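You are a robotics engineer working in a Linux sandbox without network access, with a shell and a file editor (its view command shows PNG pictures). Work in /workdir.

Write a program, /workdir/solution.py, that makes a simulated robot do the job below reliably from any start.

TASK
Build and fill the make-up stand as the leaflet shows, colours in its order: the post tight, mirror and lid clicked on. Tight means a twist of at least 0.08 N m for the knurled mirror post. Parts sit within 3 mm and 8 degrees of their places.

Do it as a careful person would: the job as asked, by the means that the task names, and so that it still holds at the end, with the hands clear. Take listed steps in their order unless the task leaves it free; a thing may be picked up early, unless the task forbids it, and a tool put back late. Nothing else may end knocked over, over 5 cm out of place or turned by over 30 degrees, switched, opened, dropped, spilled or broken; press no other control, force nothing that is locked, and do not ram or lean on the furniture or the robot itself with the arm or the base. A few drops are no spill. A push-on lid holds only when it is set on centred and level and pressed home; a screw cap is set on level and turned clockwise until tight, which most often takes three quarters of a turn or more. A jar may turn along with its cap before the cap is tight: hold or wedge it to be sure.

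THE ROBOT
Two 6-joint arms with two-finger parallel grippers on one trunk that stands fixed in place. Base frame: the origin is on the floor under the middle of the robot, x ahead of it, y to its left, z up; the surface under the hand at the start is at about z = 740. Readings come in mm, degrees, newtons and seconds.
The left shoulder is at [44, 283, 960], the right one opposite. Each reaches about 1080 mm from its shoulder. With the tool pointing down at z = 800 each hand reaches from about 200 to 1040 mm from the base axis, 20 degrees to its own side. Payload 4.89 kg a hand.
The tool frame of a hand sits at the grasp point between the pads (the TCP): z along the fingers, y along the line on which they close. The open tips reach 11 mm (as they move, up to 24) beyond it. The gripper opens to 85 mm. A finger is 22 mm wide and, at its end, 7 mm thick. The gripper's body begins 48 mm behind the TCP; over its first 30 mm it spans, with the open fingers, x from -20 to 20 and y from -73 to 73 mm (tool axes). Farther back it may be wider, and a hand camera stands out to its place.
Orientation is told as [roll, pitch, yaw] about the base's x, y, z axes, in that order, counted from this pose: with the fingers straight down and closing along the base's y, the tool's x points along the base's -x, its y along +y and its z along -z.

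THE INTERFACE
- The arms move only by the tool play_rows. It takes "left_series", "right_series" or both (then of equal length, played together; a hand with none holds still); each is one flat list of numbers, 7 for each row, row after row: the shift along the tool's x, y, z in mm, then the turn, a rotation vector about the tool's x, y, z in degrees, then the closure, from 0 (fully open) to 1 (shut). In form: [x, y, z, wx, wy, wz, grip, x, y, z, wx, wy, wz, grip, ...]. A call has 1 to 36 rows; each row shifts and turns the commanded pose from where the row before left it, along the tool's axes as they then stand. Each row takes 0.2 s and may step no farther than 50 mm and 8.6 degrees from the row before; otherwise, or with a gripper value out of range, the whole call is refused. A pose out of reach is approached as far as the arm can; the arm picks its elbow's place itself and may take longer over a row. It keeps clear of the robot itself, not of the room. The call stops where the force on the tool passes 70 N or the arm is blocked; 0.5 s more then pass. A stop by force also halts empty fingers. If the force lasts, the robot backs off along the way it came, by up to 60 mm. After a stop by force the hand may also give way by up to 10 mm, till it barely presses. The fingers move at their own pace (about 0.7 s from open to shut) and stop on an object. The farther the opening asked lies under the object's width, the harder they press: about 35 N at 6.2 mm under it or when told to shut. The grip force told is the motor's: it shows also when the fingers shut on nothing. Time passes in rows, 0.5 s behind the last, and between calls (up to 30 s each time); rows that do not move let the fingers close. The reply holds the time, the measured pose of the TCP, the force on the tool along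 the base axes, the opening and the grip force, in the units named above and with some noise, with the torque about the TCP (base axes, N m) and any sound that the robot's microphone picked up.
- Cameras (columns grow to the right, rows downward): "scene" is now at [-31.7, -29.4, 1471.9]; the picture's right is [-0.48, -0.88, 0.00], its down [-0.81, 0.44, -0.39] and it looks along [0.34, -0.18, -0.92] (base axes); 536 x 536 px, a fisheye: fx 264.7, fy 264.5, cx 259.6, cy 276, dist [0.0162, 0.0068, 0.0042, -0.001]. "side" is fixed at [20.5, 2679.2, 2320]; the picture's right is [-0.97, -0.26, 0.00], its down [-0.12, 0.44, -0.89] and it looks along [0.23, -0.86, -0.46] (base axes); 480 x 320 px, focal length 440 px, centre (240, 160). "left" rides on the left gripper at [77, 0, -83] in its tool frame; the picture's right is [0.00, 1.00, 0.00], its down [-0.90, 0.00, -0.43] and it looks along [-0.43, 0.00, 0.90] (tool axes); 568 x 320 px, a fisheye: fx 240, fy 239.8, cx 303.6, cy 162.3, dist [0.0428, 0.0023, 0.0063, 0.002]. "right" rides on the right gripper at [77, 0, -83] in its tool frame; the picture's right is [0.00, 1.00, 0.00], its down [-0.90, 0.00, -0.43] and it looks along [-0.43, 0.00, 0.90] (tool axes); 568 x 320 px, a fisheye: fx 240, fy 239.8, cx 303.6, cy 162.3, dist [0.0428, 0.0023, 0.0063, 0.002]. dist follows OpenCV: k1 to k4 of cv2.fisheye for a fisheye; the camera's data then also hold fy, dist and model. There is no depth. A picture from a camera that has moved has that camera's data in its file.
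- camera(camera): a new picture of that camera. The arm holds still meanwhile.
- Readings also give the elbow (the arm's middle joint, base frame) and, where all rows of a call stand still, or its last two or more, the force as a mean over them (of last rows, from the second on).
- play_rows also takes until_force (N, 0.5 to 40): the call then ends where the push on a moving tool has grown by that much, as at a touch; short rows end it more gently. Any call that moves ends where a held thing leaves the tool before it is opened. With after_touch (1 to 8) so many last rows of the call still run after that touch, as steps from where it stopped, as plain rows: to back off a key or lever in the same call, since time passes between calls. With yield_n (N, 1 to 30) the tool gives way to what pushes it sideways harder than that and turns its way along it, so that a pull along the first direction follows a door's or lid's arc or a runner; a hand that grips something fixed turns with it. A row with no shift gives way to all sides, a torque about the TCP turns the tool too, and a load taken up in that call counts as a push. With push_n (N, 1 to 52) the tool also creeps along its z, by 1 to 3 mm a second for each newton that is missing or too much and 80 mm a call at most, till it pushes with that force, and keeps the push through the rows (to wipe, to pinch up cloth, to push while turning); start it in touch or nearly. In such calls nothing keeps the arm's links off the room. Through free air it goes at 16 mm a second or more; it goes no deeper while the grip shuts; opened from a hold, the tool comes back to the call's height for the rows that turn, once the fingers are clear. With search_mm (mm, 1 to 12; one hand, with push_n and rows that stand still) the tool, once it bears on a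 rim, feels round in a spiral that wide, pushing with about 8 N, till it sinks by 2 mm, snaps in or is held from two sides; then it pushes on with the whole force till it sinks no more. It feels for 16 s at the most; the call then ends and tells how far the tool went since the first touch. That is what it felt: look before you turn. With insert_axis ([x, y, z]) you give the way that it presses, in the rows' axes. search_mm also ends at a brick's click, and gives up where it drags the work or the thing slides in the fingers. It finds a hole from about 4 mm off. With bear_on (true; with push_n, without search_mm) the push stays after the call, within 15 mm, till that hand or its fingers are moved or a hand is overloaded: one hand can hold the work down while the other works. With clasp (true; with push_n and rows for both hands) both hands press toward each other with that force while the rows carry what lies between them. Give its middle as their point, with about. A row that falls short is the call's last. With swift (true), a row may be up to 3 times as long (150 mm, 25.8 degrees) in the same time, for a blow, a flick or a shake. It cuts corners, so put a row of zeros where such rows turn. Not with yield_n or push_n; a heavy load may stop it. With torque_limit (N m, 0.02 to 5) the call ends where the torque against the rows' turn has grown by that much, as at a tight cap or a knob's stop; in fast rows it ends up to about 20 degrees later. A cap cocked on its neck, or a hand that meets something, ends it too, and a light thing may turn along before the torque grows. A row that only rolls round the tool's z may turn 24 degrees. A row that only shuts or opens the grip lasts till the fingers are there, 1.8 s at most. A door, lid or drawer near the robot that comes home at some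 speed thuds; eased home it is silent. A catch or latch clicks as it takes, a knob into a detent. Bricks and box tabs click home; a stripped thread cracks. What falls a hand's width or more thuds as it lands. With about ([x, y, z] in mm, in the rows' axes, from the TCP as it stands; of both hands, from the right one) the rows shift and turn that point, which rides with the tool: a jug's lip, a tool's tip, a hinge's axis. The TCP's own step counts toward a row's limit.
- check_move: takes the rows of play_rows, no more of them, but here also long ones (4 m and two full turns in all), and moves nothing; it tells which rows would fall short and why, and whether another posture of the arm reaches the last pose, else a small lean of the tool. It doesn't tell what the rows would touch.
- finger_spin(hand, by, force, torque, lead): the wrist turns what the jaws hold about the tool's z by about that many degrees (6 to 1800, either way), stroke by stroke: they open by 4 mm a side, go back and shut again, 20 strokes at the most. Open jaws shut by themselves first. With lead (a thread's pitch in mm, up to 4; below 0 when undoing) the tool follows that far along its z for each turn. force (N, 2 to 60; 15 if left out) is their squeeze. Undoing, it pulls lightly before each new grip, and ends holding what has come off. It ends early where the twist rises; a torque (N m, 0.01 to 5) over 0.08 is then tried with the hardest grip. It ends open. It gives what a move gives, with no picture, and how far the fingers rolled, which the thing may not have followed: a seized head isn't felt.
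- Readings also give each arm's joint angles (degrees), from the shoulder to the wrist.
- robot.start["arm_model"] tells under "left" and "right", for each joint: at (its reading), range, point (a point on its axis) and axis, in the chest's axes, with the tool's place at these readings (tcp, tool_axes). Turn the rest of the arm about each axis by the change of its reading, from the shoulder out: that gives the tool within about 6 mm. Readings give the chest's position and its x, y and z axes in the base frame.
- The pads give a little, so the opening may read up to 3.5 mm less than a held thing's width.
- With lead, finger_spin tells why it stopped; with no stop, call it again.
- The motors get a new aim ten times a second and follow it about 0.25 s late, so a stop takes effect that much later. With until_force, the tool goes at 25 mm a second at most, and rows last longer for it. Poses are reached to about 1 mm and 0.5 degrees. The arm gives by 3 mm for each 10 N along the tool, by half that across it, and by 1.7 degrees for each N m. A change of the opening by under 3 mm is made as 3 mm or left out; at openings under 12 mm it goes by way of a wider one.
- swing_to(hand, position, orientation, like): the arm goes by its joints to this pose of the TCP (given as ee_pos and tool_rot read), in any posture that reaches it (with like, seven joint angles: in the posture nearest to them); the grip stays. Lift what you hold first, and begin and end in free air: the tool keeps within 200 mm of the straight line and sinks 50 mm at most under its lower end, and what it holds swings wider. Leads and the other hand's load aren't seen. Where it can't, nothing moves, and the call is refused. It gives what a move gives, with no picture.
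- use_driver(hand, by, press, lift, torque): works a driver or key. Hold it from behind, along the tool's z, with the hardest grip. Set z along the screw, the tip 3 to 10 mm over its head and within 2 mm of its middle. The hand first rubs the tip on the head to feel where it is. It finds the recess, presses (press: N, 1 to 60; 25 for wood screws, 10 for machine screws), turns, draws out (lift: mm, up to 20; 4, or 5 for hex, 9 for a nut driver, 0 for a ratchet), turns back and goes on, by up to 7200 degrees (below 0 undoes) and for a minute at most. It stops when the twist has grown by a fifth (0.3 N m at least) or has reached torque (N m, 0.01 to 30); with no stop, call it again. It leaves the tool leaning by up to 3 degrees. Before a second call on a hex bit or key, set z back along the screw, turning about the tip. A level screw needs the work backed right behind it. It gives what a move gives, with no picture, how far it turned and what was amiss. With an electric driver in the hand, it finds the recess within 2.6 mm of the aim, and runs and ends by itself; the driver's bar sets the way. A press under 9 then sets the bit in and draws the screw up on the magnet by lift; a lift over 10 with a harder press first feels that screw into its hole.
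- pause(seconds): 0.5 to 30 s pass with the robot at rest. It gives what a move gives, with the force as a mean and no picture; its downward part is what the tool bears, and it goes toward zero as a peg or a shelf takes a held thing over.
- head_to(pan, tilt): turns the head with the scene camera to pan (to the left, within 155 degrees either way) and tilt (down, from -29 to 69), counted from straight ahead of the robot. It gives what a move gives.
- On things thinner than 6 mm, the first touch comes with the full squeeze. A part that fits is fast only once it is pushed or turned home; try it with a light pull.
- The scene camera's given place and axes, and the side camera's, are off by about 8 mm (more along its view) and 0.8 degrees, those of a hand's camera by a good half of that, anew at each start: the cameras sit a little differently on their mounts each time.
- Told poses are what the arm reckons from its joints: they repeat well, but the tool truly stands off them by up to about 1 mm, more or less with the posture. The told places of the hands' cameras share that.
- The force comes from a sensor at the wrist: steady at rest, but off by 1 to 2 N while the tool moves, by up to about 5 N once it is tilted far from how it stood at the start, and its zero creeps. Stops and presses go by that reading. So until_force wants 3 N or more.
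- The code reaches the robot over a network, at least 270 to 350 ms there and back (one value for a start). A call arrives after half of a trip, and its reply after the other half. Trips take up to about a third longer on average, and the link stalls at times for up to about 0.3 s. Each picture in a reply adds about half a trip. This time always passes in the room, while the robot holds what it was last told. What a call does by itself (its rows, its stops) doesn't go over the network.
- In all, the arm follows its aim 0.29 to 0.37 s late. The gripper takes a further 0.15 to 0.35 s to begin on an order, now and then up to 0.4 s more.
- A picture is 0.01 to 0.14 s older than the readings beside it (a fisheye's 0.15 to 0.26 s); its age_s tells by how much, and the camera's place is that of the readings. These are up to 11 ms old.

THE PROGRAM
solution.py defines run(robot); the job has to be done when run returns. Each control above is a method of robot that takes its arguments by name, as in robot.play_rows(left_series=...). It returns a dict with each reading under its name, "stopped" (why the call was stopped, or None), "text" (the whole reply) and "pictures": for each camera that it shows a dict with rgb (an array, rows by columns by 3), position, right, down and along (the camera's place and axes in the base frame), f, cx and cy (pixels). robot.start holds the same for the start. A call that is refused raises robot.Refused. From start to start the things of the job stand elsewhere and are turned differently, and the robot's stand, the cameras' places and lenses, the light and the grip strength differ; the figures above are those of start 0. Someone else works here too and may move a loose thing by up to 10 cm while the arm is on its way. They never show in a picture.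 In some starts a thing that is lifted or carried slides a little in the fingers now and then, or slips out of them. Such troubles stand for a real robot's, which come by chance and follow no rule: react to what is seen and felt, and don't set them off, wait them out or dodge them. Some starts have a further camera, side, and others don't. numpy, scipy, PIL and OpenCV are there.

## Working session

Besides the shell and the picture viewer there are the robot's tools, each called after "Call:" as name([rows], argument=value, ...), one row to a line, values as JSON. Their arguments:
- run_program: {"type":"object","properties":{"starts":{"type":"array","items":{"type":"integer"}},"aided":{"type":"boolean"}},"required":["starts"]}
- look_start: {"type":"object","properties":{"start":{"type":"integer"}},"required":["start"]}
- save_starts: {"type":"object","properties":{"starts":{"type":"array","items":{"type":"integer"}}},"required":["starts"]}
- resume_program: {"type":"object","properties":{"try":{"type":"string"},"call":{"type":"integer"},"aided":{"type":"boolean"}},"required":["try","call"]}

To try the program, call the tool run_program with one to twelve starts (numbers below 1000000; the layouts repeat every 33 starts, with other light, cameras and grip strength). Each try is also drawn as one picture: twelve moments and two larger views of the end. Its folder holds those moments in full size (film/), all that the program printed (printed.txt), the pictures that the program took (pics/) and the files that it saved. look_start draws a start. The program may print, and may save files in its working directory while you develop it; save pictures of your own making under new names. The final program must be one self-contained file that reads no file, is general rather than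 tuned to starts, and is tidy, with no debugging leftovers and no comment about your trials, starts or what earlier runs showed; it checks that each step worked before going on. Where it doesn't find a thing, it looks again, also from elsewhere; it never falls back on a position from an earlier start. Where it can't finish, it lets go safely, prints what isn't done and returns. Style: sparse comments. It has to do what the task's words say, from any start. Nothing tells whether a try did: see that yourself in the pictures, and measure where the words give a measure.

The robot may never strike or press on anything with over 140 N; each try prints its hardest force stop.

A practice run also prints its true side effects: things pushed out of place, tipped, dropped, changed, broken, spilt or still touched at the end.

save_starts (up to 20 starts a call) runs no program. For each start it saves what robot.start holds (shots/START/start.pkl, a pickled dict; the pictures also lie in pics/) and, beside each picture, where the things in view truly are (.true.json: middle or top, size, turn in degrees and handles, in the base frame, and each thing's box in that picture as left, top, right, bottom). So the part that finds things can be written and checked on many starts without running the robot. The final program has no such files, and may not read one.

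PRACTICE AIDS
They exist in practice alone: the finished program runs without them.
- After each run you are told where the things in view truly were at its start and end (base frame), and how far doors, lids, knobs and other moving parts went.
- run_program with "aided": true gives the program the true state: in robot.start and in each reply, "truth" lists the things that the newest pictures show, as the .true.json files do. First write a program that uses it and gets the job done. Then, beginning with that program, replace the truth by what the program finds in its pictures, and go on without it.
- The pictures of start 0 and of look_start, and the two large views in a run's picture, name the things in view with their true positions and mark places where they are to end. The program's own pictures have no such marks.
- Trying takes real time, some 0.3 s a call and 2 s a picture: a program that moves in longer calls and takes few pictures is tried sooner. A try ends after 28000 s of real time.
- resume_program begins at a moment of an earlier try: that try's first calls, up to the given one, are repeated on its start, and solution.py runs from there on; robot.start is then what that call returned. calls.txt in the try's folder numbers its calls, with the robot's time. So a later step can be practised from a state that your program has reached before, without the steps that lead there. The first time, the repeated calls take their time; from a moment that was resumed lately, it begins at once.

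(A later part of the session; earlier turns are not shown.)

```bash
cd /workdir; cat src/c_find.py
```

```text
# ---------------------------------------------------------------- finding things

# The tilts in which each kind of thing comes to rest; the first is that in which it is laid out.
RESTS = {"base": (0,), "rack": (0,), "divider": (0, 90, -90, 180), "post": (98, 0), "mirror": (0, 87, -87),
         "cup": (0, 90, 180), "pot": (0, 90, 180), "lid": (0, 180, 135), "polish": (0, 90), "lipstick": (0, 90, 180)}


def kind(thing):
    return thing.name.split()[-1]


def is_round(thing):
    return kind(thing) not in ("base", "rack", "divider", "mirror")


def unrolled(thing, at):
    """The same pose of a round thing, with its x axis level."""
    return at @ pose(axes=rot((np.degrees(np.arctan2(at[2, 1], at[2, 0])) - 90) * Z)) if is_round(thing) else at


def aligned(thing, at, like):
    """The same pose of a thing, spun about its own axis to be like another as far as its looks allow."""
    step = 0.01 if is_round(thing) else 180 if kind(thing) in ("divider", "mirror") else 360
    return at @ pose(axes=rot(step * round(yaw_of(at[:3, :3].T @ like[:3, :3]) / step) * Z))


def nearest_rest(thing, at):
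    """The tilt of rest that is nearest to a pose, and the pose turned to it about the thing's middle."""
    at = unrolled(thing, at)
    tilt = min(RESTS[kind(thing)], key=lambda tilt: angle(rot(tilt * X)[2], at[2, :3]))
    up = at[:3, :3] @ rot(tilt * X)[2]
    axes = rot(unit(np.cross(up, Z)) * angle(up, Z)) @ at[:3, :3]
    return tilt, pose(apply(at, thing.shape.centre) - axes @ thing.shape.centre, axes)


def mismatch(thing, a, b):
    """How far apart two poses of a thing are, and by what angle."""
    turn = angle(a[:3, 2], b[:3, 2])
    if not is_round(thing):
        turn = max(turn, 90 - abs(90 - angle(a[:3, 0], b[:3, 0])))
    return norm(apply(a, thing.shape.centre) - apply(b, thing.shape.centre)), turn


class Floor:
    """Heights of the table and of what stands on it."""
    CORNER, CELL = np.array([400, -800]), 2

    def __init__(self, things):
        self.heights = np.full((450, 800), TABLE)
        for thing in things:
            points = apply(thing.at, thing.shape.skin(1.5)[0])
            points = points[points[:, 2] < TABLE + 102]
            np.maximum.at(self.heights, self.cells(points), points[:, 2])
        self.heights = cv2.erode(self.heights, np.ones((2, 2)))

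    def cells(self, points):
        index = np.clip((points[..., :2] - self.CORNER) // self.CELL, 0, np.array(self.heights.shape) - 1).astype(int)
        return index[..., 0], index[..., 1]

    def lift(self, points, poses):
        """How far each pose has to rise to rest on the table, and to rest on what stands on it."""
        points = apply(poses, points)
        return np.c_[TABLE - points[..., 2].min(1), (self.heights[self.cells(points)] - points[..., 2]).max(1)]

    def settle(self, points, poses, sink=0):
        table, things = batched(lambda part: self.lift(points, part), poses, 400).T
        return shifted(poses, np.maximum(table, things - sink)[:, None] * Z)


class Table:
    """The part of the table top on which things can stand."""
    DEPTH = 543

    def __init__(self, views):
        xs, ys = np.arange(400, 950, 5.0), np.arange(-900, 900, 5.0)
        cells = np.stack(np.meshgrid(xs, ys, TABLE, indexing="ij"), -1)[:, :, 0]
        votes, count = np.zeros(cells.shape[:2]), np.full(cells.shape[:2], 0.01)
        for view in views:
            (u, v), rgb = view.cells(cells), view.sample(view.project(cells))
            votes += (np.ptp(rgb, axis=-1) < 0.07) * np.minimum(rgb.min(-1), 1) ** 2 * ~view.hidden[v, u]
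            count += ~view.hidden[v, u]

        def rise(profile):
            return np.convolve(np.pad(profile, 8, "edge"), np.repeat([1, -1], 8), "valid")[:-1]
        plain = votes / count
        self.front = xs[rise(plain[:, np.abs(ys) < 450].mean(1))[:60].argmax()]
        across = rise(plain[xs > self.front + 20].mean(0))
        self.right, self.left = ys[(across * (ys < -400)).argmax()], ys[(across * (ys > 400)).argmin()]

    def margin(self, points):
        x, y = points[..., 0], points[..., 1]
        return np.min([x - self.front, self.front + self.DEPTH - x, y - self.right, self.left - y], 0)


DIRECTIONS = unit(RANDOM.normal(size=(300, 3)))


@functools.cache
def probes(shape):
    """Points on a shape and points just clear of it, and for each viewing direction how much each one tells."""
    points, normals = shape.uncut.skin(1.5)
    inner, outer = RANDOM.choice(len(points), (2, 160))
    halo, shares, rims = points[outer] + (3 + shape.size / 15) * normals[outer], [], []
    for direction in DIRECTIONS:
        eye = shape.centre + 300 * direction
        depths = [shape.uncut.cast(eye, unit(spots - eye))[0] for spots in (points[inner], halo, (halo + points[outer]) / 2)]
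        shares.append(np.maximum(normals[inner] @ direction, 0) * (depths[0] > norm(points[inner] - eye) - 1))
        rim = np.isinf(depths[1:]).all(0)
        rims.append(rim * shares[-1].sum() / (rim.sum() + 5))
    return points[inner], halo, np.array(shares), np.array(rims)


@functools.cache
def contours(shape):
    """For each viewing direction, points on the shape's contour and the contour's directions."""
    contours = []
    for direction in DIRECTIONS:
        eye = shape.centre + 300 * direction
        points, tangents = shape.uncut.outline(eye)
        across = np.cross(tangents, unit(points - eye))
        a, b = (np.isinf(shape.uncut.cast(eye, unit(points + s * unit(across) - eye))[0]) for s in (-0.7, 0.7))
        weights = np.cumsum((a != b) * norm(across))
        chosen = np.searchsorted(weights, weights[-1] * ((0.5 + np.arange(48) * 0.618) % 1))
        contours.append((points[chosen], tangents[chosen]))
    return np.array(contours)


class Evidence:
    """Judges poses of a shape by where the pictures show colours and edges that the known things don't account for."""

    def __init__(self, shape, views, others):
        self.shape, self.views, self.others = shape, views, others
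        self.points, self.halo, self.shares, self.rims = probes(shape)
        self.colours, self.layer = np.unique(shape.colour_at(self.points), return_inverse=True)
        self.strong = TINTS[self.colours].min(1) < 0.7
        self.votes, self.depths = zip(*map(self.weigh, views))

    def weigh(self, view):
        """Per colour, how each pixel speaks for it, from -1 to 1; and how far off the known things are."""
        grid = view.grid(3)
        depth, _, colour, _ = cast(self.others, view.eye, view.rays(grid.reshape(-1, 2)))
        depth, colour = (cv2.resize(a.reshape(grid.shape[:2]).astype(np.float32), None, fx=3, fy=3, interpolation=0)[
            :view.limit[1] + 1, :view.limit[0] + 1] for a in (depth, colour))
        known = np.max([cv2.dilate((colour == c).astype(np.uint8), np.ones((5, 5))) * view.likeness[int(c)]
                        for c in np.unique(colour)], 0)
        votes = np.clip((view.likeness[self.colours] - np.maximum(known, 135).astype(np.float32)) / 120, -1, 1) * ~view.hidden
        return np.concatenate([votes, -np.maximum(votes[self.strong].max(0), 0)[None]]), cv2.dilate(depth, np.ones((3, 3)))

    def lines(self):
        """Per picture and heading, how near each pixel is to an edge that belongs to no known thing."""
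        maps = []
        for view, depth in zip(self.views, self.depths):
            known = np.zeros_like(view.lines)
            for other in self.others:
                points, tangents = other.shape.outline(apply(inv(other.at), view.eye))
                points, headings = apply(other.at, points), view.headings(apply(other.at, points), tangents @ other.at[:3, :3].T)
                u, v = view.cells(points)
                seen = depth[v, u] > norm(points - view.eye) - 3
                known[(headings[seen] + [[-1], [0], [1]]) % 8, v[seen], u[seen]] = 1
            fresh = [np.minimum(lines, 1 - 0.7 * cv2.dilate(old, np.ones((3, 3)))) for lines, old in zip(view.lines, known)]
            maps.append(np.array([np.max([share * cv2.dilate(lines, cv2.getStructuringElement(cv2.MORPH_ELLIPSE, (n, n)))
                                          for n, share in ((1, 1), (3, 0.9), (5, 0.65), (9, 0.35))], 0) for lines in fresh]))
        return maps

    def centres(self, poses):
        return apply(poses, self.shape.centre[None])[:, 0]

    def sides(self, view, poses):
        return (((view.eye - self.centres(poses))[:, None] @ poses[:, :3, :3])[:, 0] @ DIRECTIONS.T).argmax(1)

    def score(self, poses, n=160):
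        total, weight = np.zeros(len(poses)), np.full(len(poses), n / 40)
        inner, outer = apply(poses, self.points[:n]), apply(poses, self.halo[:n])
        for view, votes, depth in zip(self.views, self.votes, self.depths):
            side = self.sides(view, poses)
            for places, layer, share in ((inner, self.layer, self.shares[side, :n]), (outer, [-1] * n, self.rims[side, :n])):
                i, j = np.nonzero(share)
                u, v = view.cells(places[i, j])
                clear = (depth[v, u] > norm(places[i, j] - view.eye) - 5) | (places is outer)
                total += np.bincount(i, votes[np.take(layer, j), v, u] * share[i, j] * clear, len(poses))
                weight += np.bincount(i, share[i, j] * (1 - 0.85 * view.hidden[v, u]), len(poses)) * (places is inner)
        return total / weight

    def contour_score(self, poses, n=48):
        total, weight = 0, n / 8
        for view, lines, depth in zip(self.views, self.lines, self.depths):
            points, tangents = np.moveaxis(contours(self.shape)[self.sides(view, poses), :, :n], 1, 0)
            points, headings = apply(poses, points), view.headings(apply(poses, points), tangents @ np.swapaxes(poses[:, :3, :3], 1, 2))
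            u, v = view.cells(points)
            clear = (depth[v, u] > norm(points - view.eye) - 5) & ~view.hidden[v, u]
            total, weight = total + ((lines[headings, v, u] - 0.25) * clear).sum(1), weight + (0.3 + 0.7 * clear).sum(1)
        return total / weight

    def distinct(self, poses, scores, count):
        found = []
        for i in np.argsort(-scores)[:300]:
            spread = apply(poses[i], self.points)
            if len(found) < count and all(self.shape.uncut.distance(apply(inv(at), spread)).max() > 4 for _, at in found):
                found.append((scores[i], poses[i]))
        return found


def search(evidence, floor, tilts, doubt, tumbled):
    """Likely poses of a thing that rests on the floor; one that has tumbled may also lean, or sink into a gap."""
    shape, seeds = evidence.shape, []
    feet = shape.uncut.skin(shape.size / 7)[0]

    def score(poses, n=160):
        fits = batched(lambda part: evidence.score(part, n) + 1.5 * evidence.contour_score(part, 3 * n // 10), poses, 800)
        return fits - doubt(evidence.centres(poses), 10)

    def leaders(poses, scores, number):
        order = np.argsort(-scores)[:4 * number]
        centres = evidence.centres(poses[order])
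        rivals = np.tril(cdist(centres, centres) < shape.size, -1).sum(1)
        return order[np.argsort(0.35 * rivals / number - scores[order])[:number]]

    def sometimes(*size):
        return tumbled * RANDOM.integers(0, 2, size)

    for view, votes in zip(evidence.views, evidence.votes):
        c, v, u = np.nonzero([cv2.blur(vote, (3, 3)) > 0.25 for vote in votes[:-1]])
        rays = view.rays(np.c_[u, v])
        spots = view.eye + rays * ((TABLE + 20 - view.eye[2]) / np.minimum(rays[:, 2], -1e-3))[:, None]
        keep = (doubt(spots, 40) < 1) & evidence.strong[c]
        if not keep.any():
            continue
        _, cell, crowd = np.unique(spots[keep, :2] // (2 * shape.size), axis=0, return_inverse=True, return_counts=True)
        chance = np.minimum(crowd, 100)[cell] / crowd[cell] * np.exp(-25 * doubt(spots[keep], 40))
        count = (15000 if tumbled else 2400) // len(evidence.views)
        pick = RANDOM.choice(np.flatnonzero(keep), count, p=chance / chance.sum())
        anchors = evidence.points[(RANDOM.random((count, len(evidence.layer))) * (evidence.layer == c[pick, None])).argmax(1)]
        axes = rot(RANDOM.uniform(0, 360, (count, 1)) * Z) @ rot(RANDOM.choice(tilts, (count, 1)) * X)
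        axes = axes @ rot(RANDOM.normal(0, 1, (count, 3)) * RANDOM.choice((0, 15, 50), (count, 3)) * sometimes(count, 1))
        poses, offsets = pose((0, 0, 0), axes), (axes @ anchors[..., None])[..., 0]
        sink = RANDOM.uniform(0, 17, count) * RANDOM.choice((1, 30), count) * sometimes(count)
        for _ in range(2 + tumbled):
            height = floor.settle(feet, poses, sink)[:, 2, 3] + offsets[:, 2]
            poses = pose(view.eye + rays[pick] * ((height - view.eye[2]) / rays[pick, 2])[:, None] - offsets, axes)
        seeds.append(floor.settle(feet, poses, sink))
    if not seeds:
        return []
    poses = np.concatenate(seeds)
    poses = poses[leaders(poses, score(poses, 40), min(len(poses) // 12, 750))]
    scores = score(poses)
    for size, keep in zip(np.geomspace(1, 0.15, 14), np.geomspace(40, 6, 14).astype(int) * (1 + 5 * tumbled)):
        best = leaders(poses, scores, keep)
        poses, scores = poses[best], scores[best]
        tries, count = np.repeat(poses, 6, 0), 6 * len(poses)
        axes = rot(RANDOM.normal(0, 18 * size, (count, 3)) * (0.6 * sometimes(count, 1) * (X + Y) + Z)) @ tries[:, :3, :3]
        moves = RANDOM.normal(0, size * (4 + shape.size / 12), (count, 3))
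        tries = pose(evidence.centres(tries) + moves - axes @ shape.centre, axes)
        tries = floor.settle(feet, tries, (floor.settle(feet, tries) - tries)[:, 2, 3].clip(0) * sometimes(count))
        gains = score(tries).reshape(-1, 6)
        better = gains.max(1) > scores
        poses[better] = tries.reshape(-1, 6, 4, 4)[np.arange(len(poses)), gains.argmax(1)][better]
        scores = np.maximum(scores, gains.max(1))
    return evidence.distinct(poses, scores, 4 + 4 * tumbled)


RACK_PLACES = {"long divider": standing(0, 65, 0, 8), "first short divider": standing(-40, 20, 0, 8),
               "second short divider": standing(-40, -25, 0, 8), "third short divider": standing(-40, -68, 0, 8),
               "mirror": standing(55, -30, 90, 8)}


class World:
    """What is known of the things. A thing that sits in the rack or the base moves with it."""

    def __init__(self):
        self.table, self.fixtures = None, []
        names = [name for name in SHAPES if name != "short divider"] + [n for n in RACK_PLACES if "short" in n]
        self.things = {name: Thing(name, SHAPES["short divider" if "short" in name else name]) for name in names}
        self.base, self.rack = self.things["base"], self.things["rack"]
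        self.carrier = {self.things[name]: self.rack for name in RACK_PLACES}

    def scene(self, *without):
        return [thing for thing in self.things.values() if thing.at is not None and thing not in without]

    def group(self, thing):
        return [thing] + [rider for rider, carrier in self.carrier.items() if carrier is thing]

    def put(self, thing, at):
        for rider in self.group(thing)[1:]:
            rider.at = at @ (RACK_PLACES[rider.name] if rider.at is None else inv(thing.at) @ rider.at)
        thing.at = at

    @contextlib.contextmanager
    def without(self, things):
        """Thinks some things away for a while."""
        poses = [thing.at for thing in things]
        for thing in things:
            thing.at = None
        yield
        for thing, at in zip(things, poses):
            thing.at = at

    def lose(self, thing):
        thing.last_seen, thing.at = thing.centre, None
        self.carrier.pop(thing, None)

    def attach(self, thing):
        """Lets a thing that stands in its place in the rack move with it again."""
        if thing.name in RACK_PLACES and np.all(np.less(mismatch(thing, thing.at, self.rack.at @ RACK_PLACES[thing.name]), (3, 5))):
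            self.carrier[thing] = self.rack

    def freedom(self, thing, slack=FLAT):
        return self.group(thing), pose(thing.centre), slack

    def refine(self, thing, views, slack=FLAT, reaches=(6, 4, 2, 2)):
        fit(views, self.scene(), [self.freedom(thing, slack)], reaches)
        return support(views, self.scene(), self.group(thing))

    def evidence(self, thing, views):
        return Evidence(thing.shape, views, self.scene(*self.group(thing)) + self.fixtures)

    def colour_score(self, thing, views):
        return self.evidence(thing, views).score(thing.at[None])[0]

    def check_ends(self, thing, views):
        """Turns the idea of a thing upside down where its notches or its mouth show at the other end, and tells if so."""
        other, wrong = Thing(thing.name, thing.shape, thing.at @ pose(2 * thing.shape.centre, rot(180 * X))), False
        if kind(thing) == "divider":
            fits = [support(views, self.scene(thing) + [idea], [idea]) for idea in (thing, other)]
            log("  notch", np.round(fits, 2))  #D
            wrong = fits[1] > fits[0] + 0.025
        elif kind(thing) in ("cup", "pot"):
            wrong = self.mouth_misfit(thing, views) > 0.05
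        thing.at = other.at if wrong else thing.at
        return wrong

    def mouth_misfit(self, thing, views):
        """Above zero where the mouth of a vessel looks light and even, or its bottom dark and shaded."""
        points, normals = thing.shape.uncut.skin(4)
        ends, verdict = np.rint(normals[:, 2]) * (norm(points[:, :2]) < 18), 0
        for view in views:
            places, rays = apply(thing.at, points), unit(apply(thing.at, points) - view.eye)
            facing = -(rays * (normals @ thing.at[:3, :3].T)).sum(1)
            seen = (facing > 0.3) & view.inside(view.project(places))
            seen &= cast(self.scene(thing) + [view.hand], view.eye, rays)[0] > norm(places - view.eye)
            light = view.sample(view.project(places)).max(1) + 0.02
            end, wall = seen & (ends != 0), seen & (normals[:, 2] == 0)
            if end.sum() > 25 and wall.sum() > 10:
                dark, bright = np.percentile(light[end], (17, 85))
                ratio = dark / bright * dark / np.median(light[wall])
                verdict += (facing * ends)[end].mean() * np.clip(np.log(ratio / 0.28), -1, 1)
                log("  mouth", ends[end].mean(), round(facing[end].mean(), 2), round(ratio, 2))  #D
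        return verdict

    def locate(self, thing, views, near=None, tumbled=False, guesses=(), ruled_out=()):
        """Searches the pictures for a thing and gives how well its best pose suits them, from 0 to about 1."""
        def doubt(places, slack):
            away = 0 if near is None else norm(places[..., :2] - near[0][:2]) - slack
            barred = (self.table.margin(places) < -slack) | (away > (near[1] if near else 1))
            return 0.0003 * away + barred + sum(norm(places[..., :2] - spot[:2]) < 60 for spot in ruled_out)

        def rate(at, slack, bonus=0.0):
            self.put(thing, at)
            if tumbled and is_round(thing):
                self.check_ends(thing, views)
            edges = self.refine(thing, views, slack, (12, 8, 5, 3, 2) if carrier else (5, 3, 2, 2))
            colours, contour = evidence.score(thing.at[None])[0], evidence.contour_score(thing.at[None])[0]
            afloat = np.clip(abs(clearance(apply(thing.at, skin)[None], 0 * skin[:, 0], others)[0]) - 1, 0, 8)
            bonus -= tumbled * 0.03 * afloat + min(doubt(thing.centre, 20), 0.1)
            bonus -= 0.2 * (carrier and before is not None and angle(before[:3, 0], thing.at[:3, 0]) > 45)
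            log("   rate", round(edges, 2), round(colours, 2), round(contour, 2), round(bonus, 2), thing.centre.round(), round(angle(thing.at[:3, 2], Z)))  #D
            rated.append((0.6 * edges * np.clip(0.6 + 2 * colours, 0, 1) + 0.3 * colours + 0.7 * contour + bonus, thing.at))

        before, rated, tilts, carrier = thing.at, [], RESTS[kind(thing)], thing in (self.base, self.rack)
        if not tumbled:
            tilts = tilts[:1] if before is None else [nearest_rest(thing, before)[0]]
        others, skin = self.scene(*self.group(thing)), thing.shape.skin(2)[0]
        evidence, floor = self.evidence(thing, views), Floor(others if tumbled else [])
        found = search(evidence, floor, tilts, doubt, tumbled)
        found = [at for score, at in found if score > 0.6 * found[0][0] > 0]
        if carrier:
            found = [at @ pose(axes=rot(turn * Z)) for i, at in enumerate(found)
                     if all(norm(at[:3, 3] - other[:3, 3]) > 60 for other in found[:i])
                     for turn in range(0, 360, 90 if thing is self.rack else 180)]
        for at in found:
            rate(at, FREE if tumbled else FLAT)
            if tumbled:
                level = floor.settle(skin, nearest_rest(thing, thing.at)[1][None])[0]
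                if np.all(np.less(mismatch(thing, level, thing.at), (10, 15))):
                    rate(level, FLAT, 0.08)
        for at in guesses:
            rate(at, SETTLED if tumbled else FLAT, 0.08)
        rating, at = max(rated, key=lambda pair: pair[0], default=(0, before))
        if at is not None:
            self.put(thing, unrolled(thing, at))
            if tumbled:
                self.check_ends(thing, views)
        log("locate", thing.name, round(rating, 2), None if at is None else (thing.centre.round(), round(angle(thing.at[:3, 2], Z))))  #D
        return rating

    def track(self, thing, view):
        """Brings a thing's pose up to date from a close view, and gives how well its edges then show."""
        before = thing.at
        self.put(thing, best_nudge(view, self.scene(), self.group(thing)) @ before)
        rating, seen = self.refine(thing, [view], NEARBY, (4, 2, 2)), thing.at
        if rating < 0.55:
            self.locate(thing, [view], (thing.centre, 130))
            elsewhere = support([view], self.scene(), self.group(thing))
            log("  elsewhere", round(rating, 2), round(elsewhere, 2), (thing.at - before)[:3, 3])  #D
            if elsewhere > rating + 0.08:
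                rating, seen = elsewhere, thing.at
        self.put(thing, aligned(thing, seen, before))
        return rating

    def locate_in_hand(self, thing, view):
        """Finds how a held thing has slid and swung between the pads."""
        tool, before, rated = view.hand.at, thing.at, []
        pads = tool @ pose(12 * Z)
        if kind(thing) == "divider":
            return fit([view], self.scene(), [([thing], pads, (0.1, 1.5, 0.1, 0.1, 0.1, 0.3))], (3, 2))
        sinking = [unit(down * (1, 0, 1)) for down in (-pads[2, :3], -(thing.taken_from @ inv(before) @ pads)[2, :3])]
        slide, way, swing = (a.ravel() for a in np.meshgrid(np.arange(-9, 31, 1.5), (0, 1), np.arange(-75, 76, 3)))
        poses = pads @ pose(slide[:, None] * np.array(sinking)[way], rot(swing[:, None] * Y)) @ inv(pads) @ before
        evidence, doubt = self.evidence(thing, [view]), 0.002 * (np.abs(slide) + np.abs(swing)) + 0.07 * (swing != 0) + 0.06 * (slide < 0)
        scores = evidence.score(poses) - doubt
        chosen = [*np.flatnonzero((swing == 0) & (way == 0) & (slide % 3 == 0)), *np.argsort(-scores)[:30:3]]
        for i in chosen:
            thing.at = poses[i]
            fit([view], self.scene(), [([thing], pads, IN_HAND)], (3, 2))
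            edges = support([view], self.scene(), [thing])
            rated.append((edges + 0.2 * scores[i] - doubt[i] + 0.05 * (slide[i] == swing[i] == 0), thing.at, i))
        _, thing.at, i = max(rated, key=lambda entry: entry[0])
        log("  in hand", round(_, 2), "slide", slide[i], "swing", swing[i], "unslid", round(rated[3][0], 2), round(scores[i], 2), (inv(pads) @ thing.at @ inv(before) @ pads)[:3, 3], turn_of((inv(pads) @ thing.at @ inv(before) @ pads)[:3, :3]))  #D

    def calibrate(self, views, reaches):
        mounts = list({id(view.mount): view.mount for view in views}.values())
        fit(views, self.scene(), [self.freedom(t) for t in self.scene(*self.carrier)], reaches, mounts)

    def read_leaflet(self, views):
        """Reads the colour order of both rows off the leaflet's plan, and notes where the leaflet stands."""
        places = np.stack(np.meshgrid(np.arange(930, 1200, 6), np.arange(-500, 400, 6), TABLE), -1).reshape(-1, 3)
        poses = pose(places, rot(-90 * Z) @ rot(60 * X))
        marks = [(x, y, 0) for x in (-56, -30, 0, 30, 56) for y in (20, 47, 74)]
        marks += [(x, y, 0) for x in (-70, 70) for y in (25, 47, 70)] + [(x, y, 0) for x in (-40, 0, 40) for y in (6, 88)]
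        marks, brown, count = apply(poses, marks), 0, 0.5
        for view in views:
            u, v = view.cells(marks)
            count = count + ~view.hidden[v, u]
            brown = brown + np.clip(view.image[..., 0] - view.image[..., 2], 0, 0.3)[v, u] * ~view.hidden[v, u]
        contrast = (brown / count) @ np.repeat([1 / 15, -1 / 12], [15, 12])
        plan, orders = Thing("plan", PLAN, poses[contrast.argmax()]), {}
        fit(views, self.scene() + [plan], [([plan], pose(plan.centre), (20, 20, 2, 0.1, 1, 5))], (6, 4, 2, 2))
        log("leaflet", contrast.max(), plan.at[:3, 3].round(), round(yaw_of(plan.at)), support(views, self.scene() + [plan], [plan]))  #D
        for row, y in ROWS.items():
            spots = apply(plan.at, [(PLAN_SCALE * x, 47 + PLAN_SCALE * y, 0) for x in COLUMNS])
            seen = np.log([view.sample(view.project(spots)).clip(0) + 0.1 for view in views])
            misfit = {order: (seen - np.log(np.array([PALETTE[hue][1] for hue in order]) + 0.1)).std(1).mean(1).min()
                      for order in itertools.permutations(HUES)}
            orders[row] = min(misfit, key=misfit.get)
            log("leaflet", row, orders[row], np.sort(list(misfit.values()))[:2].round(2))  #D
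            if misfit[orders[row]] > 0.25:
                raise Trouble("the leaflet can't be read")
        self.fixtures = [Thing("leaflet", LEAFLET, plan.at), Thing("carton", CARTON, standing(self.table.front + Table.DEPTH + 5, 0))]
        return orders
```

```bash
cd /workdir; cat src/d_arm.py
```

```text
# ---------------------------------------------------------------- arms

LIMITS = np.array([(-170, 170), (-95, 112), (2, 164), (-66, 273), (16, 135), (-171, 171)])
SAG = 16  # room kept under a carried thing, which may slide down in the fingers


def tool_pose(position, yaw=0.0, pitch=0.0):
    return pose(position, rot(yaw * Z) @ rot(pitch * Y) @ DOWN)


def backwards(tools):
    """The way on which a hand comes and goes: as near to straight up as the pads allow."""
    return unit(Z - tools[..., :3, 1] * tools[..., 2, 1, None])


@functools.cache
def hand_points(width):
    """Points on the gripper, each with the radius that it stands for."""
    shape, tip = hand_shape(width), tip_reach(width)
    fine, coarse = shape.skin(4)[0], shape.skin(14)[0]
    fine, coarse = fine[fine[:, 2] > tip - 25], coarse[coarse[:, 2] <= tip - 25]
    return np.vstack([fine, coarse]), np.r_[np.zeros(len(fine)), np.minimum((tip - 25 - coarse[:, 2]) / 6 + 1, 7)]


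class Arm:
    def __init__(self, robot, side, world):
        self.robot, self.side, self.world, self.reading = robot, side, world, robot.start
        self.shoulder = np.array([60, 420 * SIDES[side], 960])
        self.flange = np.array([-X, -SIDES[side] * Z, -SIDES[side] * Y])
        self.aim, self.opening, self.mount = self.at, min(85.0, self.width), np.eye(4)
        self.rest = tool_pose((450, 520 * SIDES[side], 1050))
        self.held = self.grasp = self.other = self.upset = None
        self.heard, self.barred = "", []

    @property
    def at(self):
        turn = Rotation.from_euler("xyz", self.reading[self.side + "_tool_rot"], degrees=True)
        return pose(self.reading[self.side + "_ee_pos"], turn.as_matrix() @ DOWN)

    @property
    def width(self):
        return float(np.clip(self.reading[self.side + "_width"], 0, 85))

    @property
    def hand(self):
        return Thing("hand", hand_shape(round(self.width)), self.at)

    @property
    def force(self):
        return np.array(self.reading[self.side + "_force"])

    def posture(self, tools):
        """Joint angles, the reach to spare, and points along the wrist and forearm."""
        s, wrist = SIDES[self.side], tools[:, :3, 3] - 242 * tools[:, :3, 2] - self.shoulder
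        heading = np.arctan2(wrist[:, 1], wrist[:, 0]) + s * np.arcsin(np.minimum(134 / norm(wrist[:, :2]), 1))
        plane = rot(np.degrees(heading)[:, None] * Z)
        local = np.swapaxes(plane, 1, 2) @ tools[:, :3, :3] @ self.flange
        lean, roll = np.arctan2(s * local[:, 0, 1], s * local[:, 2, 1]), np.arctan2(s * local[:, 1, 0], -s * local[:, 1, 2])
        out, across = plane[:, :, 0], plane[:, :, 1]
        knuckle = wrist - 100 * (np.cos(lean)[:, None] * out - np.sin(lean)[:, None] * Z)
        x, z = (knuckle * out).sum(1), knuckle[:, 2]
        bend = np.arccos(np.clip((x * x + z * z - 425 ** 2 - 392 ** 2) / (2 * 425 * 392), -1, 1))
        lift = np.arctan2(x, z) - np.arctan2(392 * np.sin(bend), 425 + 392 * np.cos(bend))
        joints = np.degrees(np.c_[heading, lift, bend, lift + bend - lean, np.arccos(np.clip(local[:, 1, 1], -1, 1)), roll])
        end, elbow = x[:, None] * out + z[:, None] * Z, 425 * (np.sin(lift)[:, None] * out + np.cos(lift)[:, None] * Z)
        links = [wrist + 70 * tools[:, :3, 2], wrist, knuckle, knuckle + 30 * s * -across, (knuckle + end) / 2]
        links += [end + share * (elbow - end) for share in (0, 0.2, 0.4, 0.7)]
        spare = np.where(((joints > LIMITS[:, 0]) & (joints < LIMITS[:, 1])).all(1), 817 - np.hypot(x, z), -99)
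        return joints, spare, np.stack(links, 1) + self.shoulder

    def spare(self, tools):
        return self.posture(tools.reshape(-1, 4, 4))[1].reshape(tools.shape[:-2])

    def body(self, tools, width):
        points, radii = hand_points(round(width))
        links = self.posture(tools)[2]
        return np.hstack([apply(tools, points), links]), np.r_[radii, np.full(links.shape[1], 62.0)]

    def room(self, tools, width, things, **options):
        rooms = batched(lambda part: clearance(*self.body(part, width), things, **options), tools.reshape(-1, 4, 4), 200)
        return rooms.reshape(tools.shape[:-2])

    def obstacles(self, *without):
        return self.world.scene(self.held, *without) + self.world.fixtures + [self.other.hand]

    def call(self, control, **arguments):
        try:
            self.reading = getattr(self.robot, control)(**arguments)
        except self.robot.Refused as refusal:
            self.aim = self.at
            raise Trouble(f"{control} was refused: {refusal}") from None
        if self.reading["stopped"] or control == "finger_spin" or "push_n" in arguments:
            self.aim = self.at
        self.heard += "".join(line for line in self.reading["text"].splitlines() if line.startswith("heard"))
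        if self.reading["stopped"] or "heard" in self.reading["text"] or control == "finger_spin" or "push_n" in arguments: log("  ", self.side, self.reading["time_s"], self.at[:3, 3], self.force, self.width, [l[:400] for l in self.reading["text"].split("\n") if not l.startswith(("left", "right", "chest", "head ", "time_s", "truth")) and "as much as was asked" not in l])  #D
        if self.held:
            self.held.at = self.at @ inv(self.grasp)
            if "left the tool" in (self.reading["stopped"] or "") or self.width < 1.5:
                thing, self.held = self.held, None
                self.world.lose(thing)
                raise Trouble(f"the {thing.name} slipped out of the fingers")
        return self.reading["stopped"]

    def play(self, tools, **options):
        """Runs through the poses, a row each, and tells whether it was stopped. Shifts count in whole tenths."""
        tools = through(self.aim, tools, 48, 8.3)
        for i in range(0, len(tools), 36):
            start, rows = self.aim, []
            for tool in tools[i:i + 36]:
                step = inv(self.aim) @ tool
                shift, turn = step[:3, 3].round(1), turn_of(step[:3, :3]).round(2)
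                self.aim = self.aim @ pose(shift, rot(turn))
                rows += [*shift.tolist(), *turn.tolist(), 1 - self.opening / 85]
            line, straight = unit((self.aim - start)[:3, 3]), np.allclose(start[:3, :3], self.aim[:3, :3], atol=0.01)
            axes, stopped = self.aim[:3, :3], self.call("play_rows", **{self.side + "_series": rows}, **options)
            if stopped:
                if straight and "row's line" in stopped:
                    self.aim = pose(start[:3, 3] + line * (line @ (self.at - start)[:3, 3]), axes)
                return True
        return False

    def go(self, tool, step=40, turn_step=8, **options):
        return self.play(between(self.aim, tool, step, turn_step), **options)

    def bear_down(self, tools, **options):
        self.play(tools, insert_axis=(-Z @ self.aim[:3, :3]).tolist(), **options)

    def settle(self, tool):
        """Goes to a pose nearby, and makes up for what the hand falls short of it."""
        for target in range(3):
            miss = (tool - self.at)[:3, 3]
            log("  settle", miss, turn_of(tool[:3, :3] @ self.at[:3, :3].T))  #D
            if target and norm(miss * (1, 1, 0.6)) < 0.5 or self.go(
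                    shifted(self.aim, 0.7 * miss) if target else tool, step=2, until_force=7):
                return

    def follow(self, tools, wary=0):
        """Runs through poses in free air; so near to the last one, it goes slowly and stops at a touch."""
        def miss():
            return norm((self.at - tools[-1])[:3, 3])
        tools = np.concatenate([tools, tools[-1:]])
        near = norm((tools - tools[-1])[:, :3, 3]) < wary
        fast, slow = np.split(tools, [np.argmax(near) if wary else len(tools)])
        stopped = len(fast) and self.play(fast) or len(slow) and self.play(slow, until_force=10)
        if not stopped and miss() > 1.6:
            stopped = self.play(tools[[-1, -1]])
        if not stopped and 1.6 < miss() < 15:
            log("  resync", (self.at - tools[-1])[:3, 3])  #D
            self.aim = self.at
            stopped = self.go(tools[-1], step=3)
        if stopped or miss() > 4 or norm(turn_of(self.at[:3, :3].T @ tools[-1][:3, :3])) > 2.5:
            log("short", self.side, tools[-1][:3, 3], self.at[:3, 3], self.reading["stopped"], self.reading["text"][-300:])  #D
            self.aim = self.at
            if stopped:
                self.upset = self.at[:3, 3]
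                raise Trouble(f"the {self.side} hand met something")
            raise NoWay(f"the {self.side} arm fell short")

    def back_off(self, distance):
        self.follow(between(self.aim, self.within_reach(shifted(self.aim, distance * backwards(self.aim))), 8, 8))

    def grip(self, opening):
        self.opening = float(np.clip(opening, 0, 85))
        self.play(self.aim[None].copy())

    def release(self, opening):
        self.held = None
        self.grip(opening)

    def path_room(self, tools):
        room = self.room(tools, max(self.width, self.opening), self.obstacles())
        if self.held:
            points = apply(tools @ inv(self.grasp), self.held.shape.skin(5)[0])
            sag = np.clip(norm((tools - self.aim)[:, :2, 3]) - 3, 0, SAG)
            points = np.hstack([points, points - sag[:, None, None] * Z])
            room = np.minimum(room, clearance(points, np.zeros(points.shape[1]), self.obstacles()))
        return room

    def sweep(self, start, end, bulge):
        """Poses from start to end in which the wrist's joints turn evenly, drawn in where they would be out of reach."""
        ends, shift = self.posture(np.array([start, end]))[0], (end - start)[:3, 3]
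        count = 1 + int(max(np.hypot(norm(shift), 3 * bulge) / (25 if self.held else 45),
                            norm(turn_of(start[:3, :3].T @ end[:3, :3])) / 5.5, np.abs(ends[1] - ends[0])[4:].max() / 7))
        share = np.arange(1, count + 1)[:, None] / count
        places = start[:3, 3] + share * shift + bulge * np.sin(np.pi * share) * unit(np.cross(shift, Z))
        heading, lift, bend, pitch, tilt, roll = (ends[0] + share * (ends[1] - ends[0])).T[..., None]
        wrist = rot((lift + bend - pitch) * Y) @ rot(SIDES[self.side] * tilt * X) @ rot(roll * Y) @ self.flange.T
        for _ in range(3):
            tools = self.within_reach(pose(places, rot(heading * Z) @ wrist))
            heading = self.posture(tools)[0][:, :1]
        return np.concatenate([tools[:-1], end[None]])

    def route(self, target, least=-1):
        """The lowest clear way to a pose that has at least so much room: up, across and down. Loads go round what is tall."""
        start = self.aim
        ends = self.path_room(np.array([start, target]))
        if ends[1] < least:
            raise NoWay(f"the {self.side} hand has no room there")
        ways = itertools.product((-15, 0, 15, 30, 50, 75, 100, 140, 190), (0, 60, -60, 120, -120) if self.held else (0,))
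        for margin, (rise, bulge) in itertools.product((12, 4), sorted(ways, key=lambda way: way[0] + abs(way[1]) / 3)):
            corners = np.array([start, target])
            if rise >= 0:
                corners = self.within_reach(shifted(corners, (corners[:, 2, 3].max() + rise - corners[:, 2, 3, None]) * Z))
            up, down = (between(a, b, 22, 8)[:None if norm((a - b)[:3, 3]) > 0.1 else 0]
                        for a, b in ((start, corners[0]), (corners[1], target)))
            tools = np.concatenate([up, self.sweep(*corners, bulge), down])
            if self.spare(tools[1:]).min(initial=9) > 1 and (not bulge or self.world.table.margin(tools[:, :3, 3]).min() > 40):
                dense = through(start, tools, 14, 8)
                need = np.min([np.full(len(dense), margin)] + [
                    room - 1.5 + 0.3 * np.maximum(norm((dense - end)[:, :2, 3]) - 5, 0)
                    for room, end in zip(ends, (start, target))], 0)
                if (self.path_room(dense) >= need).all():
                    return tools
        raise NoWay(f"the {self.side} arm finds no clear way")

    def within_reach(self, tools):
        inward = unit((self.shoulder - tools[..., :3, 3]) * (1, 1, 0))
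        options = shifted(tools[..., None, :, :], np.arange(0, 160, 4)[:, None] * inward[..., None, :])
        return shifted(tools, 4 * np.argmax(self.spare(options) > 3, -1)[..., None] * inward)

    def move(self, target, **options):
        if not self.other.held:
            self.other.park()
        try:
            self.follow(self.route(target, **options), 110 * (target[2, 3] < TABLE + 175))
        except Trouble:
            self.barred.append(target)
            raise

    def park(self):
        if norm((self.aim - self.rest)[:3, 3]) > 20:
            self.follow(self.route(self.rest))

    def look(self):
        self.play(self.aim[None].copy())
        reply = self.robot.camera(camera=self.side)
        view = View(reply["pictures"][self.side], self.mount, self.at, self.width)
        keep(view, self, reply.get("truth"))  #D
        return view
```

```bash
cd /workdir; cat src/e_plan.py
```

```text
# ---------------------------------------------------------------- planning

ENTER_GAP, NARROW_GAP, LEAVE_GAP, STEEPEST = 14, 8, 7, 77
Grasp = collections.namedtuple("Grasp", "tool width cost opening")
Plan = collections.namedtuple("Plan", "cost arm grasp")
MEETING = np.array([680, 0, 990])
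AROUND = pose(axes=rot(np.arange(0, 360, 15)[:, None] * Z))


def grasps(width, points, pitches, bites, closings=(Y,), approach=-Z, cost=0.0):
    """The finger tips pass a point by the bite, the tool pitched about the line on which they close."""
    return [Grasp(pose(point, np.c_[np.cross(closing, approach), closing, approach] @ rot(pitch * Y))
                  @ pose((0, 0, bite - tip_reach(width))), width, cost + (max(bites) - bite) / 8, min(width + ENTER_GAP, 85))
            for point, closing, bite in itertools.product(points, closings, bites)
            for pitch in sorted({*pitches, *(-p for p in pitches if p < 180)})]


def divider_grasps(*places):
    return [grasp for x, cost in places for grasp in grasps(4, [(x, 0, 23), (-x, 0, 23)], (0, 15, 30), (9, 4), cost=cost)
            + flat_grasps(x, (0, 20), (5, 1), 2)]


def flat_grasps(x, pitches, bites, cost):
    return grasps(30, [(x, 0, 15), (-x, 0, 15)], pitches, bites, (Z, -Z), Y, cost)


def corner_grasps(x):
    return (grasps(4, [(x, 0, 21), (-x, 0, 21)], (60, 90), (7, 3), cost=3)
            + grasps(4, [(x, 0, 9), (-x, 0, 9)], range(60, 181, 30), (7, 3), cost=3))


def end_to_end(length):
    return grasps(length, [(0, 0, length / 2)], (0,), (7, 1), (Z,), Y, 3)


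PITCHES, LOW_PITCHES = range(0, 136, 15), range(45, 181, 15)
GRASPS = {
    "base": grasps(7, [(x, FRAME_Y + y, 25) for x in COLUMNS for y in (-37.5, 37.5)], (0, 20, 40), (9, 3), (Y, -Y))
    + grasps(7, [(x, y, 25) for x in (-73.5, 73.5) for y in ROWS.values()], (0, 20, 40), (9, 3), (X, -X), cost=0.5),
    "rack": grasps(11, [at[:3, 3] + 3 * Z for name, at in RACK_PLACES.items() if "short" in name], (0,), (1.5,), (Y, -Y)),
    "long divider": grasps(4, [(0, 0, 18)], (0, 15, 30), (9, 6)) + divider_grasps((18, 1), (54, 8)) + corner_grasps(60)
    + flat_grasps(69, (0, 8), (1, -1), 6),
    "short divider": divider_grasps((18, 1)) + corner_grasps(24) + flat_grasps(33, (0, 12), (1, -1), 6)
    + grasps(73, [(0, 0, 15)], range(30, 181, 30), (5, 1), (X,), cost=3),
    "post": grasps(17, [(0, 0, 42)], (0, 15, 30, 49, 60, 75, 98, 120), (10, 6, 3, 1))
    + grasps(32, [(0, 0, 6)], LOW_PITCHES, (8, 3), cost=3) + end_to_end(73),
    "mirror": grasps(12, [(0, 0, 88)], (0, 15, 30, 45), (9,)) + grasps(12, [(0, 0, 62)], range(30, 136, 15), (-17, -27), cost=3)
    + grasps(18, [(0, 0, 6)], (0, 20), (7, 4), (X, -X), Y, 2)
    + [grasp for x, y, _ in (rot(30 * Z).T, rot(-30 * Z).T) for grasp in grasps(18, [(0, 0, 6)], (0, 20, 60), (3,), (x, -x), y, 6)],
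    "cup": grasps(48, [(0, 0, 66)], PITCHES, (10,)) + grasps(48, [(0, 0, 20)], LOW_PITCHES, (10, 3), cost=2),
    "pot": grasps(48, [(0, 0, 36)], PITCHES, (10,)) + grasps(48, [(0, 0, 18)], LOW_PITCHES, (10, 3), cost=2) + end_to_end(55),
    "lid": grasps(18, [(0, 0, 19)], range(0, 91, 15), (6, 3, 1)) + grasps(48, [(0, 0, 7.5)], range(0, 181, 15), (5,), cost=2),
    "polish": grasps(16, [(0, 0, 56)], PITCHES, (10, 6, 3)) + grasps(28, [(0, 0, 17)], LOW_PITCHES, (8, 2), cost=3) + end_to_end(72)
    + grasps(28, [(0, 0, 6)], range(105, 166, 20), (2,), cost=7) + grasps(16, [(0, 0, 68)], (60, 75, 90), (2,), cost=7),
    "lipstick": grasps(21, [(0, 0, 52)], PITCHES, (10, 5, 1)) + grasps(21, [(0, 0, 19)], LOW_PITCHES, (8, 1), cost=3)
    + end_to_end(71) + grasps(21, [(0, 0, 67)], (75, 90), (2,), cost=7)}


@functools.cache
def grasps_of(thing):
    """The listed grasps that keep clear of the thing itself, also with the fingers less open for tight places."""
    listed = next(GRASPS[name] for name in GRASPS if thing.name.endswith(name))
    listed = listed + [grasp._replace(cost=grasp.cost + 5, opening=grasp.width + NARROW_GAP) for grasp in listed]

    def clear(grasp):
        points, radii = hand_points(round(grasp.opening))
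        return (thing.shape.distance(apply(grasp.tool, points)) - radii).min() > 0.9
    return list(filter(clear, listed))


def turns_of(thing):
    """The turns that leave a thing looking the same."""
    return AROUND[::{"base": 24, "rack": 24, "divider": 12, "mirror": 12}.get(kind(thing), 1)]


class Seat:
    """A place for a thing, on the table or on an anchor.

    The thing meets the anchor's rim at the height of the entry and, once it is in, bears at the height of the catch."""

    def __init__(self, offset, anchor=None, entry=0, catch=0):
        self.offset, self.anchor, self.entry, self.catch = offset, anchor, entry, catch

    @property
    def at(self):
        return self.anchor.at @ self.offset if self.anchor else self.offset


def effort(arm, tools, steepest=STEEPEST):
    """A rating of tool poses by tilt, reach and twist of the wrist; infinite where the arm can't work."""
    flat = tools.reshape(-1, 4, 4)
    joints, spare, _ = arm.posture(flat)
    spare = np.minimum(spare, arm.spare(shifted(flat, 45 * Z)))
    tilt, wrist = angle(flat[:, :3, 2], -Z), np.abs(joints[:, 5])
    cost = tilt / 15 + np.maximum(tilt - 50, 0) / 5 + np.maximum(30 - spare, 0) / 15 + wrist / 300 + np.maximum(wrist - 140, 0) / 10
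    failures = sum((norm((flat - tool)[:, :2, 3]) < 30) & (np.abs(flat - tool)[:, :3, :3].max((1, 2)) < 0.2) for tool in arm.barred)
    return np.where((spare > 5) & (tilt < steepest) & (failures < 3), cost + 5 * failures, np.inf).reshape(tools.shape[:-2])


def hold_costs(arm, thing, at, grasp, steepest=None):
    """A rating of taking a thing at a pose or, with a limit to the tool's tilt, of leaving it there; one for each turn."""
    tools, others = at @ turns_of(thing) @ grasp.tool, arm.world.scene(thing) + arm.world.fixtures
    costs, opening = effort(arm, tools, steepest or STEEPEST), grasp.width + LEAVE_GAP if steepest else grasp.opening
    for rise, width in ((0, grasp.width), (0, opening), (15, opening), (40, opening)):
        open_to = np.flatnonzero(costs < np.inf)
        room = arm.room(shifted(tools, rise * backwards(tools))[open_to], width, others, table_factor=3)
        costs[open_to] += np.where(room > 0.4, 2 / np.clip(room, 0.4, 12), np.inf)
    return costs


def plan(arms, thing, start, goal, steepest=STEEPEST):
    """The best way for one arm to take a thing from one pose to another, or None."""
    turns, listed, options = turns_of(thing), grasps_of(thing), []
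    tools = turns @ np.array([grasp.tool for grasp in listed])[:, None]
    for arm in arms:
        bounds = effort(arm, start @ tools).min(1) + effort(arm, goal @ tools, steepest).min(1)
        options += [(bound + grasp.cost + 1, arm, grasp) for bound, grasp in zip(bounds, listed)]
    best = Plan(np.inf, None, None)
    for bound, arm, grasp in sorted(options, key=lambda option: option[0]):
        if bound >= best.cost:
            break
        taking = hold_costs(arm, thing, start, grasp)
        if taking.min() < best.cost:
            cost = grasp.cost + taking.min() + hold_costs(arm, thing, goal, grasp, steepest).min()
            if cost < best.cost:
                best = Plan(cost, arm, grasp._replace(tool=turns[taking.argmin()] @ grasp.tool))
    return best if best.arm else None


def holds(arm, thing, at, steepest=None):
    """All ways in which an arm can hold a thing at a pose, the best first."""
    options = []
    for grasp in grasps_of(thing):
        costs = hold_costs(arm, thing, at, grasp, steepest) + grasp.cost
        options += [Plan(costs[i], arm, grasp._replace(tool=turns_of(thing)[i] @ grasp.tool))
                    for i in np.argsort(costs)[:2] if costs[i] < np.inf]
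    return sorted(options, key=lambda option: option.cost)


def plan_handover(giver, thing, goal, steepest):
    """How one arm takes a thing, where it holds it out, and how the other takes it over for the goal."""
    taker, turns, best = giver.other, turns_of(thing), (np.inf,)
    rolls = rot(np.array([(0, 0, yaw) for yaw in (0, -25, 25)]))[:, None] @ rot(np.arange(0, 360, 20)[:, None] * Y)
    for give, take in itertools.product(holds(giver, thing, thing.at)[:12], holds(taker, thing, goal, steepest)[:30]):
        if give.cost + take.cost + 6 > best[0]:
            continue
        first, seconds = give.grasp.tool, turns[::1 + (len(turns) > 2)] @ take.grasp.tool
        points, radii = hand_points(round(take.grasp.opening))
        shape = hand_shape(round(give.grasp.opening))
        for second in seconds[angle(seconds[:, :3, 2], first[:3, 2]) > 55]:
            room = (shape.distance(apply(inv(first) @ second, points)) - radii).min()
            if room < 3:
                continue
            apart = unit(first[:3, 2] - second[:3, 2]) * -SIDES[giver.side]
            aside = unit(np.cross(apart, (0.3, 0.5, 0.8)))
            axes = rolls.reshape(-1, 3, 3) @ np.array([aside, apart, np.cross(aside, apart)])
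            meetings = pose(MEETING - axes @ thing.shape.centre, axes)
            costs = give.cost + take.cost + 12 / min(room, 20) + sum(
                effort(arm, meetings @ tool, 110) / 3 for arm, tool in ((giver, first), (taker, second)))
            if costs.min() < best[0]:
                best = costs.min(), give, meetings[costs.argmin()], take._replace(grasp=take.grasp._replace(tool=second))
    return best[1:]


def plan_drag(world, arms, thing):
    """With which arm and from which pose shut fingers can draw a thing to where it is easier to take, and the shift."""
    others, skin, best = world.scene(thing) + world.fixtures, thing.shape.uncut.skin(3)[0], (np.inf,)
    points, floor = apply(thing.at, skin), Floor(world.scene(thing))
    spot = (*thing.centre[:2], points[norm((points - thing.centre)[:, :2]) < 8, 2].max())
    tools = np.array([tool_pose(spot, yaw, pitch) @ pose((11 * np.sign(pitch), 0, -tip_reach(0)))
                      for yaw in range(0, 360, 30) for pitch in (0, -20, 20, -40, 40, 60)])
    for shift in (length * turn[:3, 0] for length in (15, 35, 70) for turn in AROUND[::2]):
        way = np.linspace(0, 1, 8)[:, None] * shift
        if clearance(points + way[1:, None] + 4 * Z, 0 * skin[:, 0], others).min() < -1 or world.table.margin(points + shift).min() < 20:
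            continue
        after = floor.settle(skin, nearest_rest(thing, shifted(thing.at, shift))[1][None])[0]
        price = min([hold.cost for arm in arms for hold in holds(arm, thing, after)] + [40])
        price += norm(after[:3, 3] - MEETING) / 30 + 30 / norm(shift) + RANDOM.random()
        for arm in arms:
            drawn = shifted(tools[:, None], way[[0, 3, 5, 7]])
            costs = price + effort(arm, drawn).max(1) / 3 + np.where(arm.room(drawn, 0, others).min(1) > 2, 0, np.inf)
            if costs.min() < best[0]:
                best = costs.min(), arm, tools[costs.argmin()], shift
    return best[1:]


def footprint_gaps(thing, poses, points):
    """How far the points lie from the outline of a thing at each of the poses."""
    local = apply(inv(poses), points)[..., :2] - thing.shape.centre[:2]
    return norm(np.maximum(np.abs(local) - (thing.shape.high - thing.shape.low)[:2] / 2, 0))


def top_of(thing):
    return apply(thing.at, thing.shape.skin(12)[0])[:, 2].max()


def low_points(thing):
    points = apply(thing.at, thing.shape.skin(12)[0])
    return points[points[:, 2] < TABLE + 130]


def resting(thing, spot, yaw, tilt):
    axes = rot(yaw * Z) @ rot(tilt * X)
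    lowest = (thing.shape.skin(1.5)[0] @ axes[2]).min()
    return pose(spot - axes @ thing.shape.centre * (1, 1, 0) - lowest * Z, axes)


def stagings(world, thing, tilts, users, keep_out, bringer=None):
    """Poses in which a thing can rest in the open for one of the users, the best first."""
    def room(points):
        return np.minimum(taken.query(points[:, :2])[0], world.table.margin(points))

    taken = cKDTree(np.vstack([low_points(other) for other in [*world.scene(thing), *world.fixtures, *keep_out]])[:, :2])
    spots = np.stack(np.meshgrid(np.arange(560, 1000, 20), np.arange(-560, 561, 20), TABLE), -1).reshape(-1, 3)
    tools = np.stack([tool_pose(spots + 50 * Z, yaw, pitch) for yaw in (-45, 0, 45) for pitch in (0, -25)])
    costs = np.min([effort(arm, tools).min(0) for arm in users], 0)
    if bringer:
        costs = np.minimum(costs, 15) + effort(bringer, tools).min(0)
    spare = room(spots) - min((thing.shape.high - thing.shape.low)[:2].max() / 2, 40)
    costs += np.where(spare > 12, 90 / np.clip(spare, 12, 60), np.inf) + norm(spots - thing.centre) / 150
    for _ in range(6):
        if costs.min() == np.inf:
            return
        spot = spots[costs.argmin()]
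        costs[norm(spots - spot) < 50] = np.inf
        for tilt in tilts:
            for yaw in range(0, 360 if tilt else 1 if is_round(thing) else 180, 45):
                at = resting(thing, spot, yaw, tilt)
                if room(apply(at, thing.shape.skin(12)[0])).min() > 10:
                    yield at


def best_site(world, arms, carrier, needs):
    """Where to slide the base or the rack so that the arms can work on it, and what stands in the way.

    Each need is a set of tool poses on the carrier and, for each arm, the price of serving it with that arm."""
    changes = np.stack(np.meshgrid(np.arange(-240, 61, 15), np.arange(-240, 241, 15),
                                   np.arange(-60, 61, 15) * (carrier is world.base)), -1).reshape(-1, 3)
    changes = np.unique(changes, axis=0)
    prices = norm(changes) / 12 + 6 * changes.any(1)
    others = [*world.scene(*world.group(carrier)), *world.fixtures]
    points = [low_points(other) for other in others]
    gaps_now = [footprint_gaps(carrier, carrier.at, part).min(initial=99) for part in points]
    tools, firsts = np.concatenate([need[0] for need in needs]), np.cumsum([0] + [len(need[0]) for need in needs[:-1]])
    best = np.inf, None, []
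    for i in np.argsort(prices):
        if prices[i] >= best[0]:
            break
        site = pose(carrier.at[:3, 3] + (*changes[i, :2], 0), rot(changes[i, 2] * Z) @ carrier.at[:3, :3])
        cost = prices[i] + np.min([np.minimum.reduceat(effort(arm, site @ tools), firsts) + [need[1][arm] for need in needs]
                                   for arm in arms], 0).sum()
        if cost < best[0]:
            way = between(carrier.at, site, 10, 4)
            blockers = [other for other, part, gap in zip(others, points, gaps_now)
                        if footprint_gaps(carrier, way, part).min(initial=99) < min(gap - 0.1, 10)]
            cost += sum(np.inf if other in (world.base, world.rack, *world.carrier, *world.fixtures) else 7 for other in blockers)
            if cost < best[0] and (not changes[i].any() or world.table.margin(apply(site, carrier.shape.skin(60)[0])).min() > 5
                                   and plan(arms, carrier, carrier.at, site)):
                best = cost, site, blockers
    log("site", carrier.name, round(best[0], 1), None if best[1] is None else ((best[1] - carrier.at)[:2, 3], round(yaw_of(best[1] @ inv(carrier.at)))), [b.name for b in best[2]])  #D
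    if best[1] is None:
        raise Trouble(f"there is no place within reach for the {carrier.name}")
    return best[1:]
```

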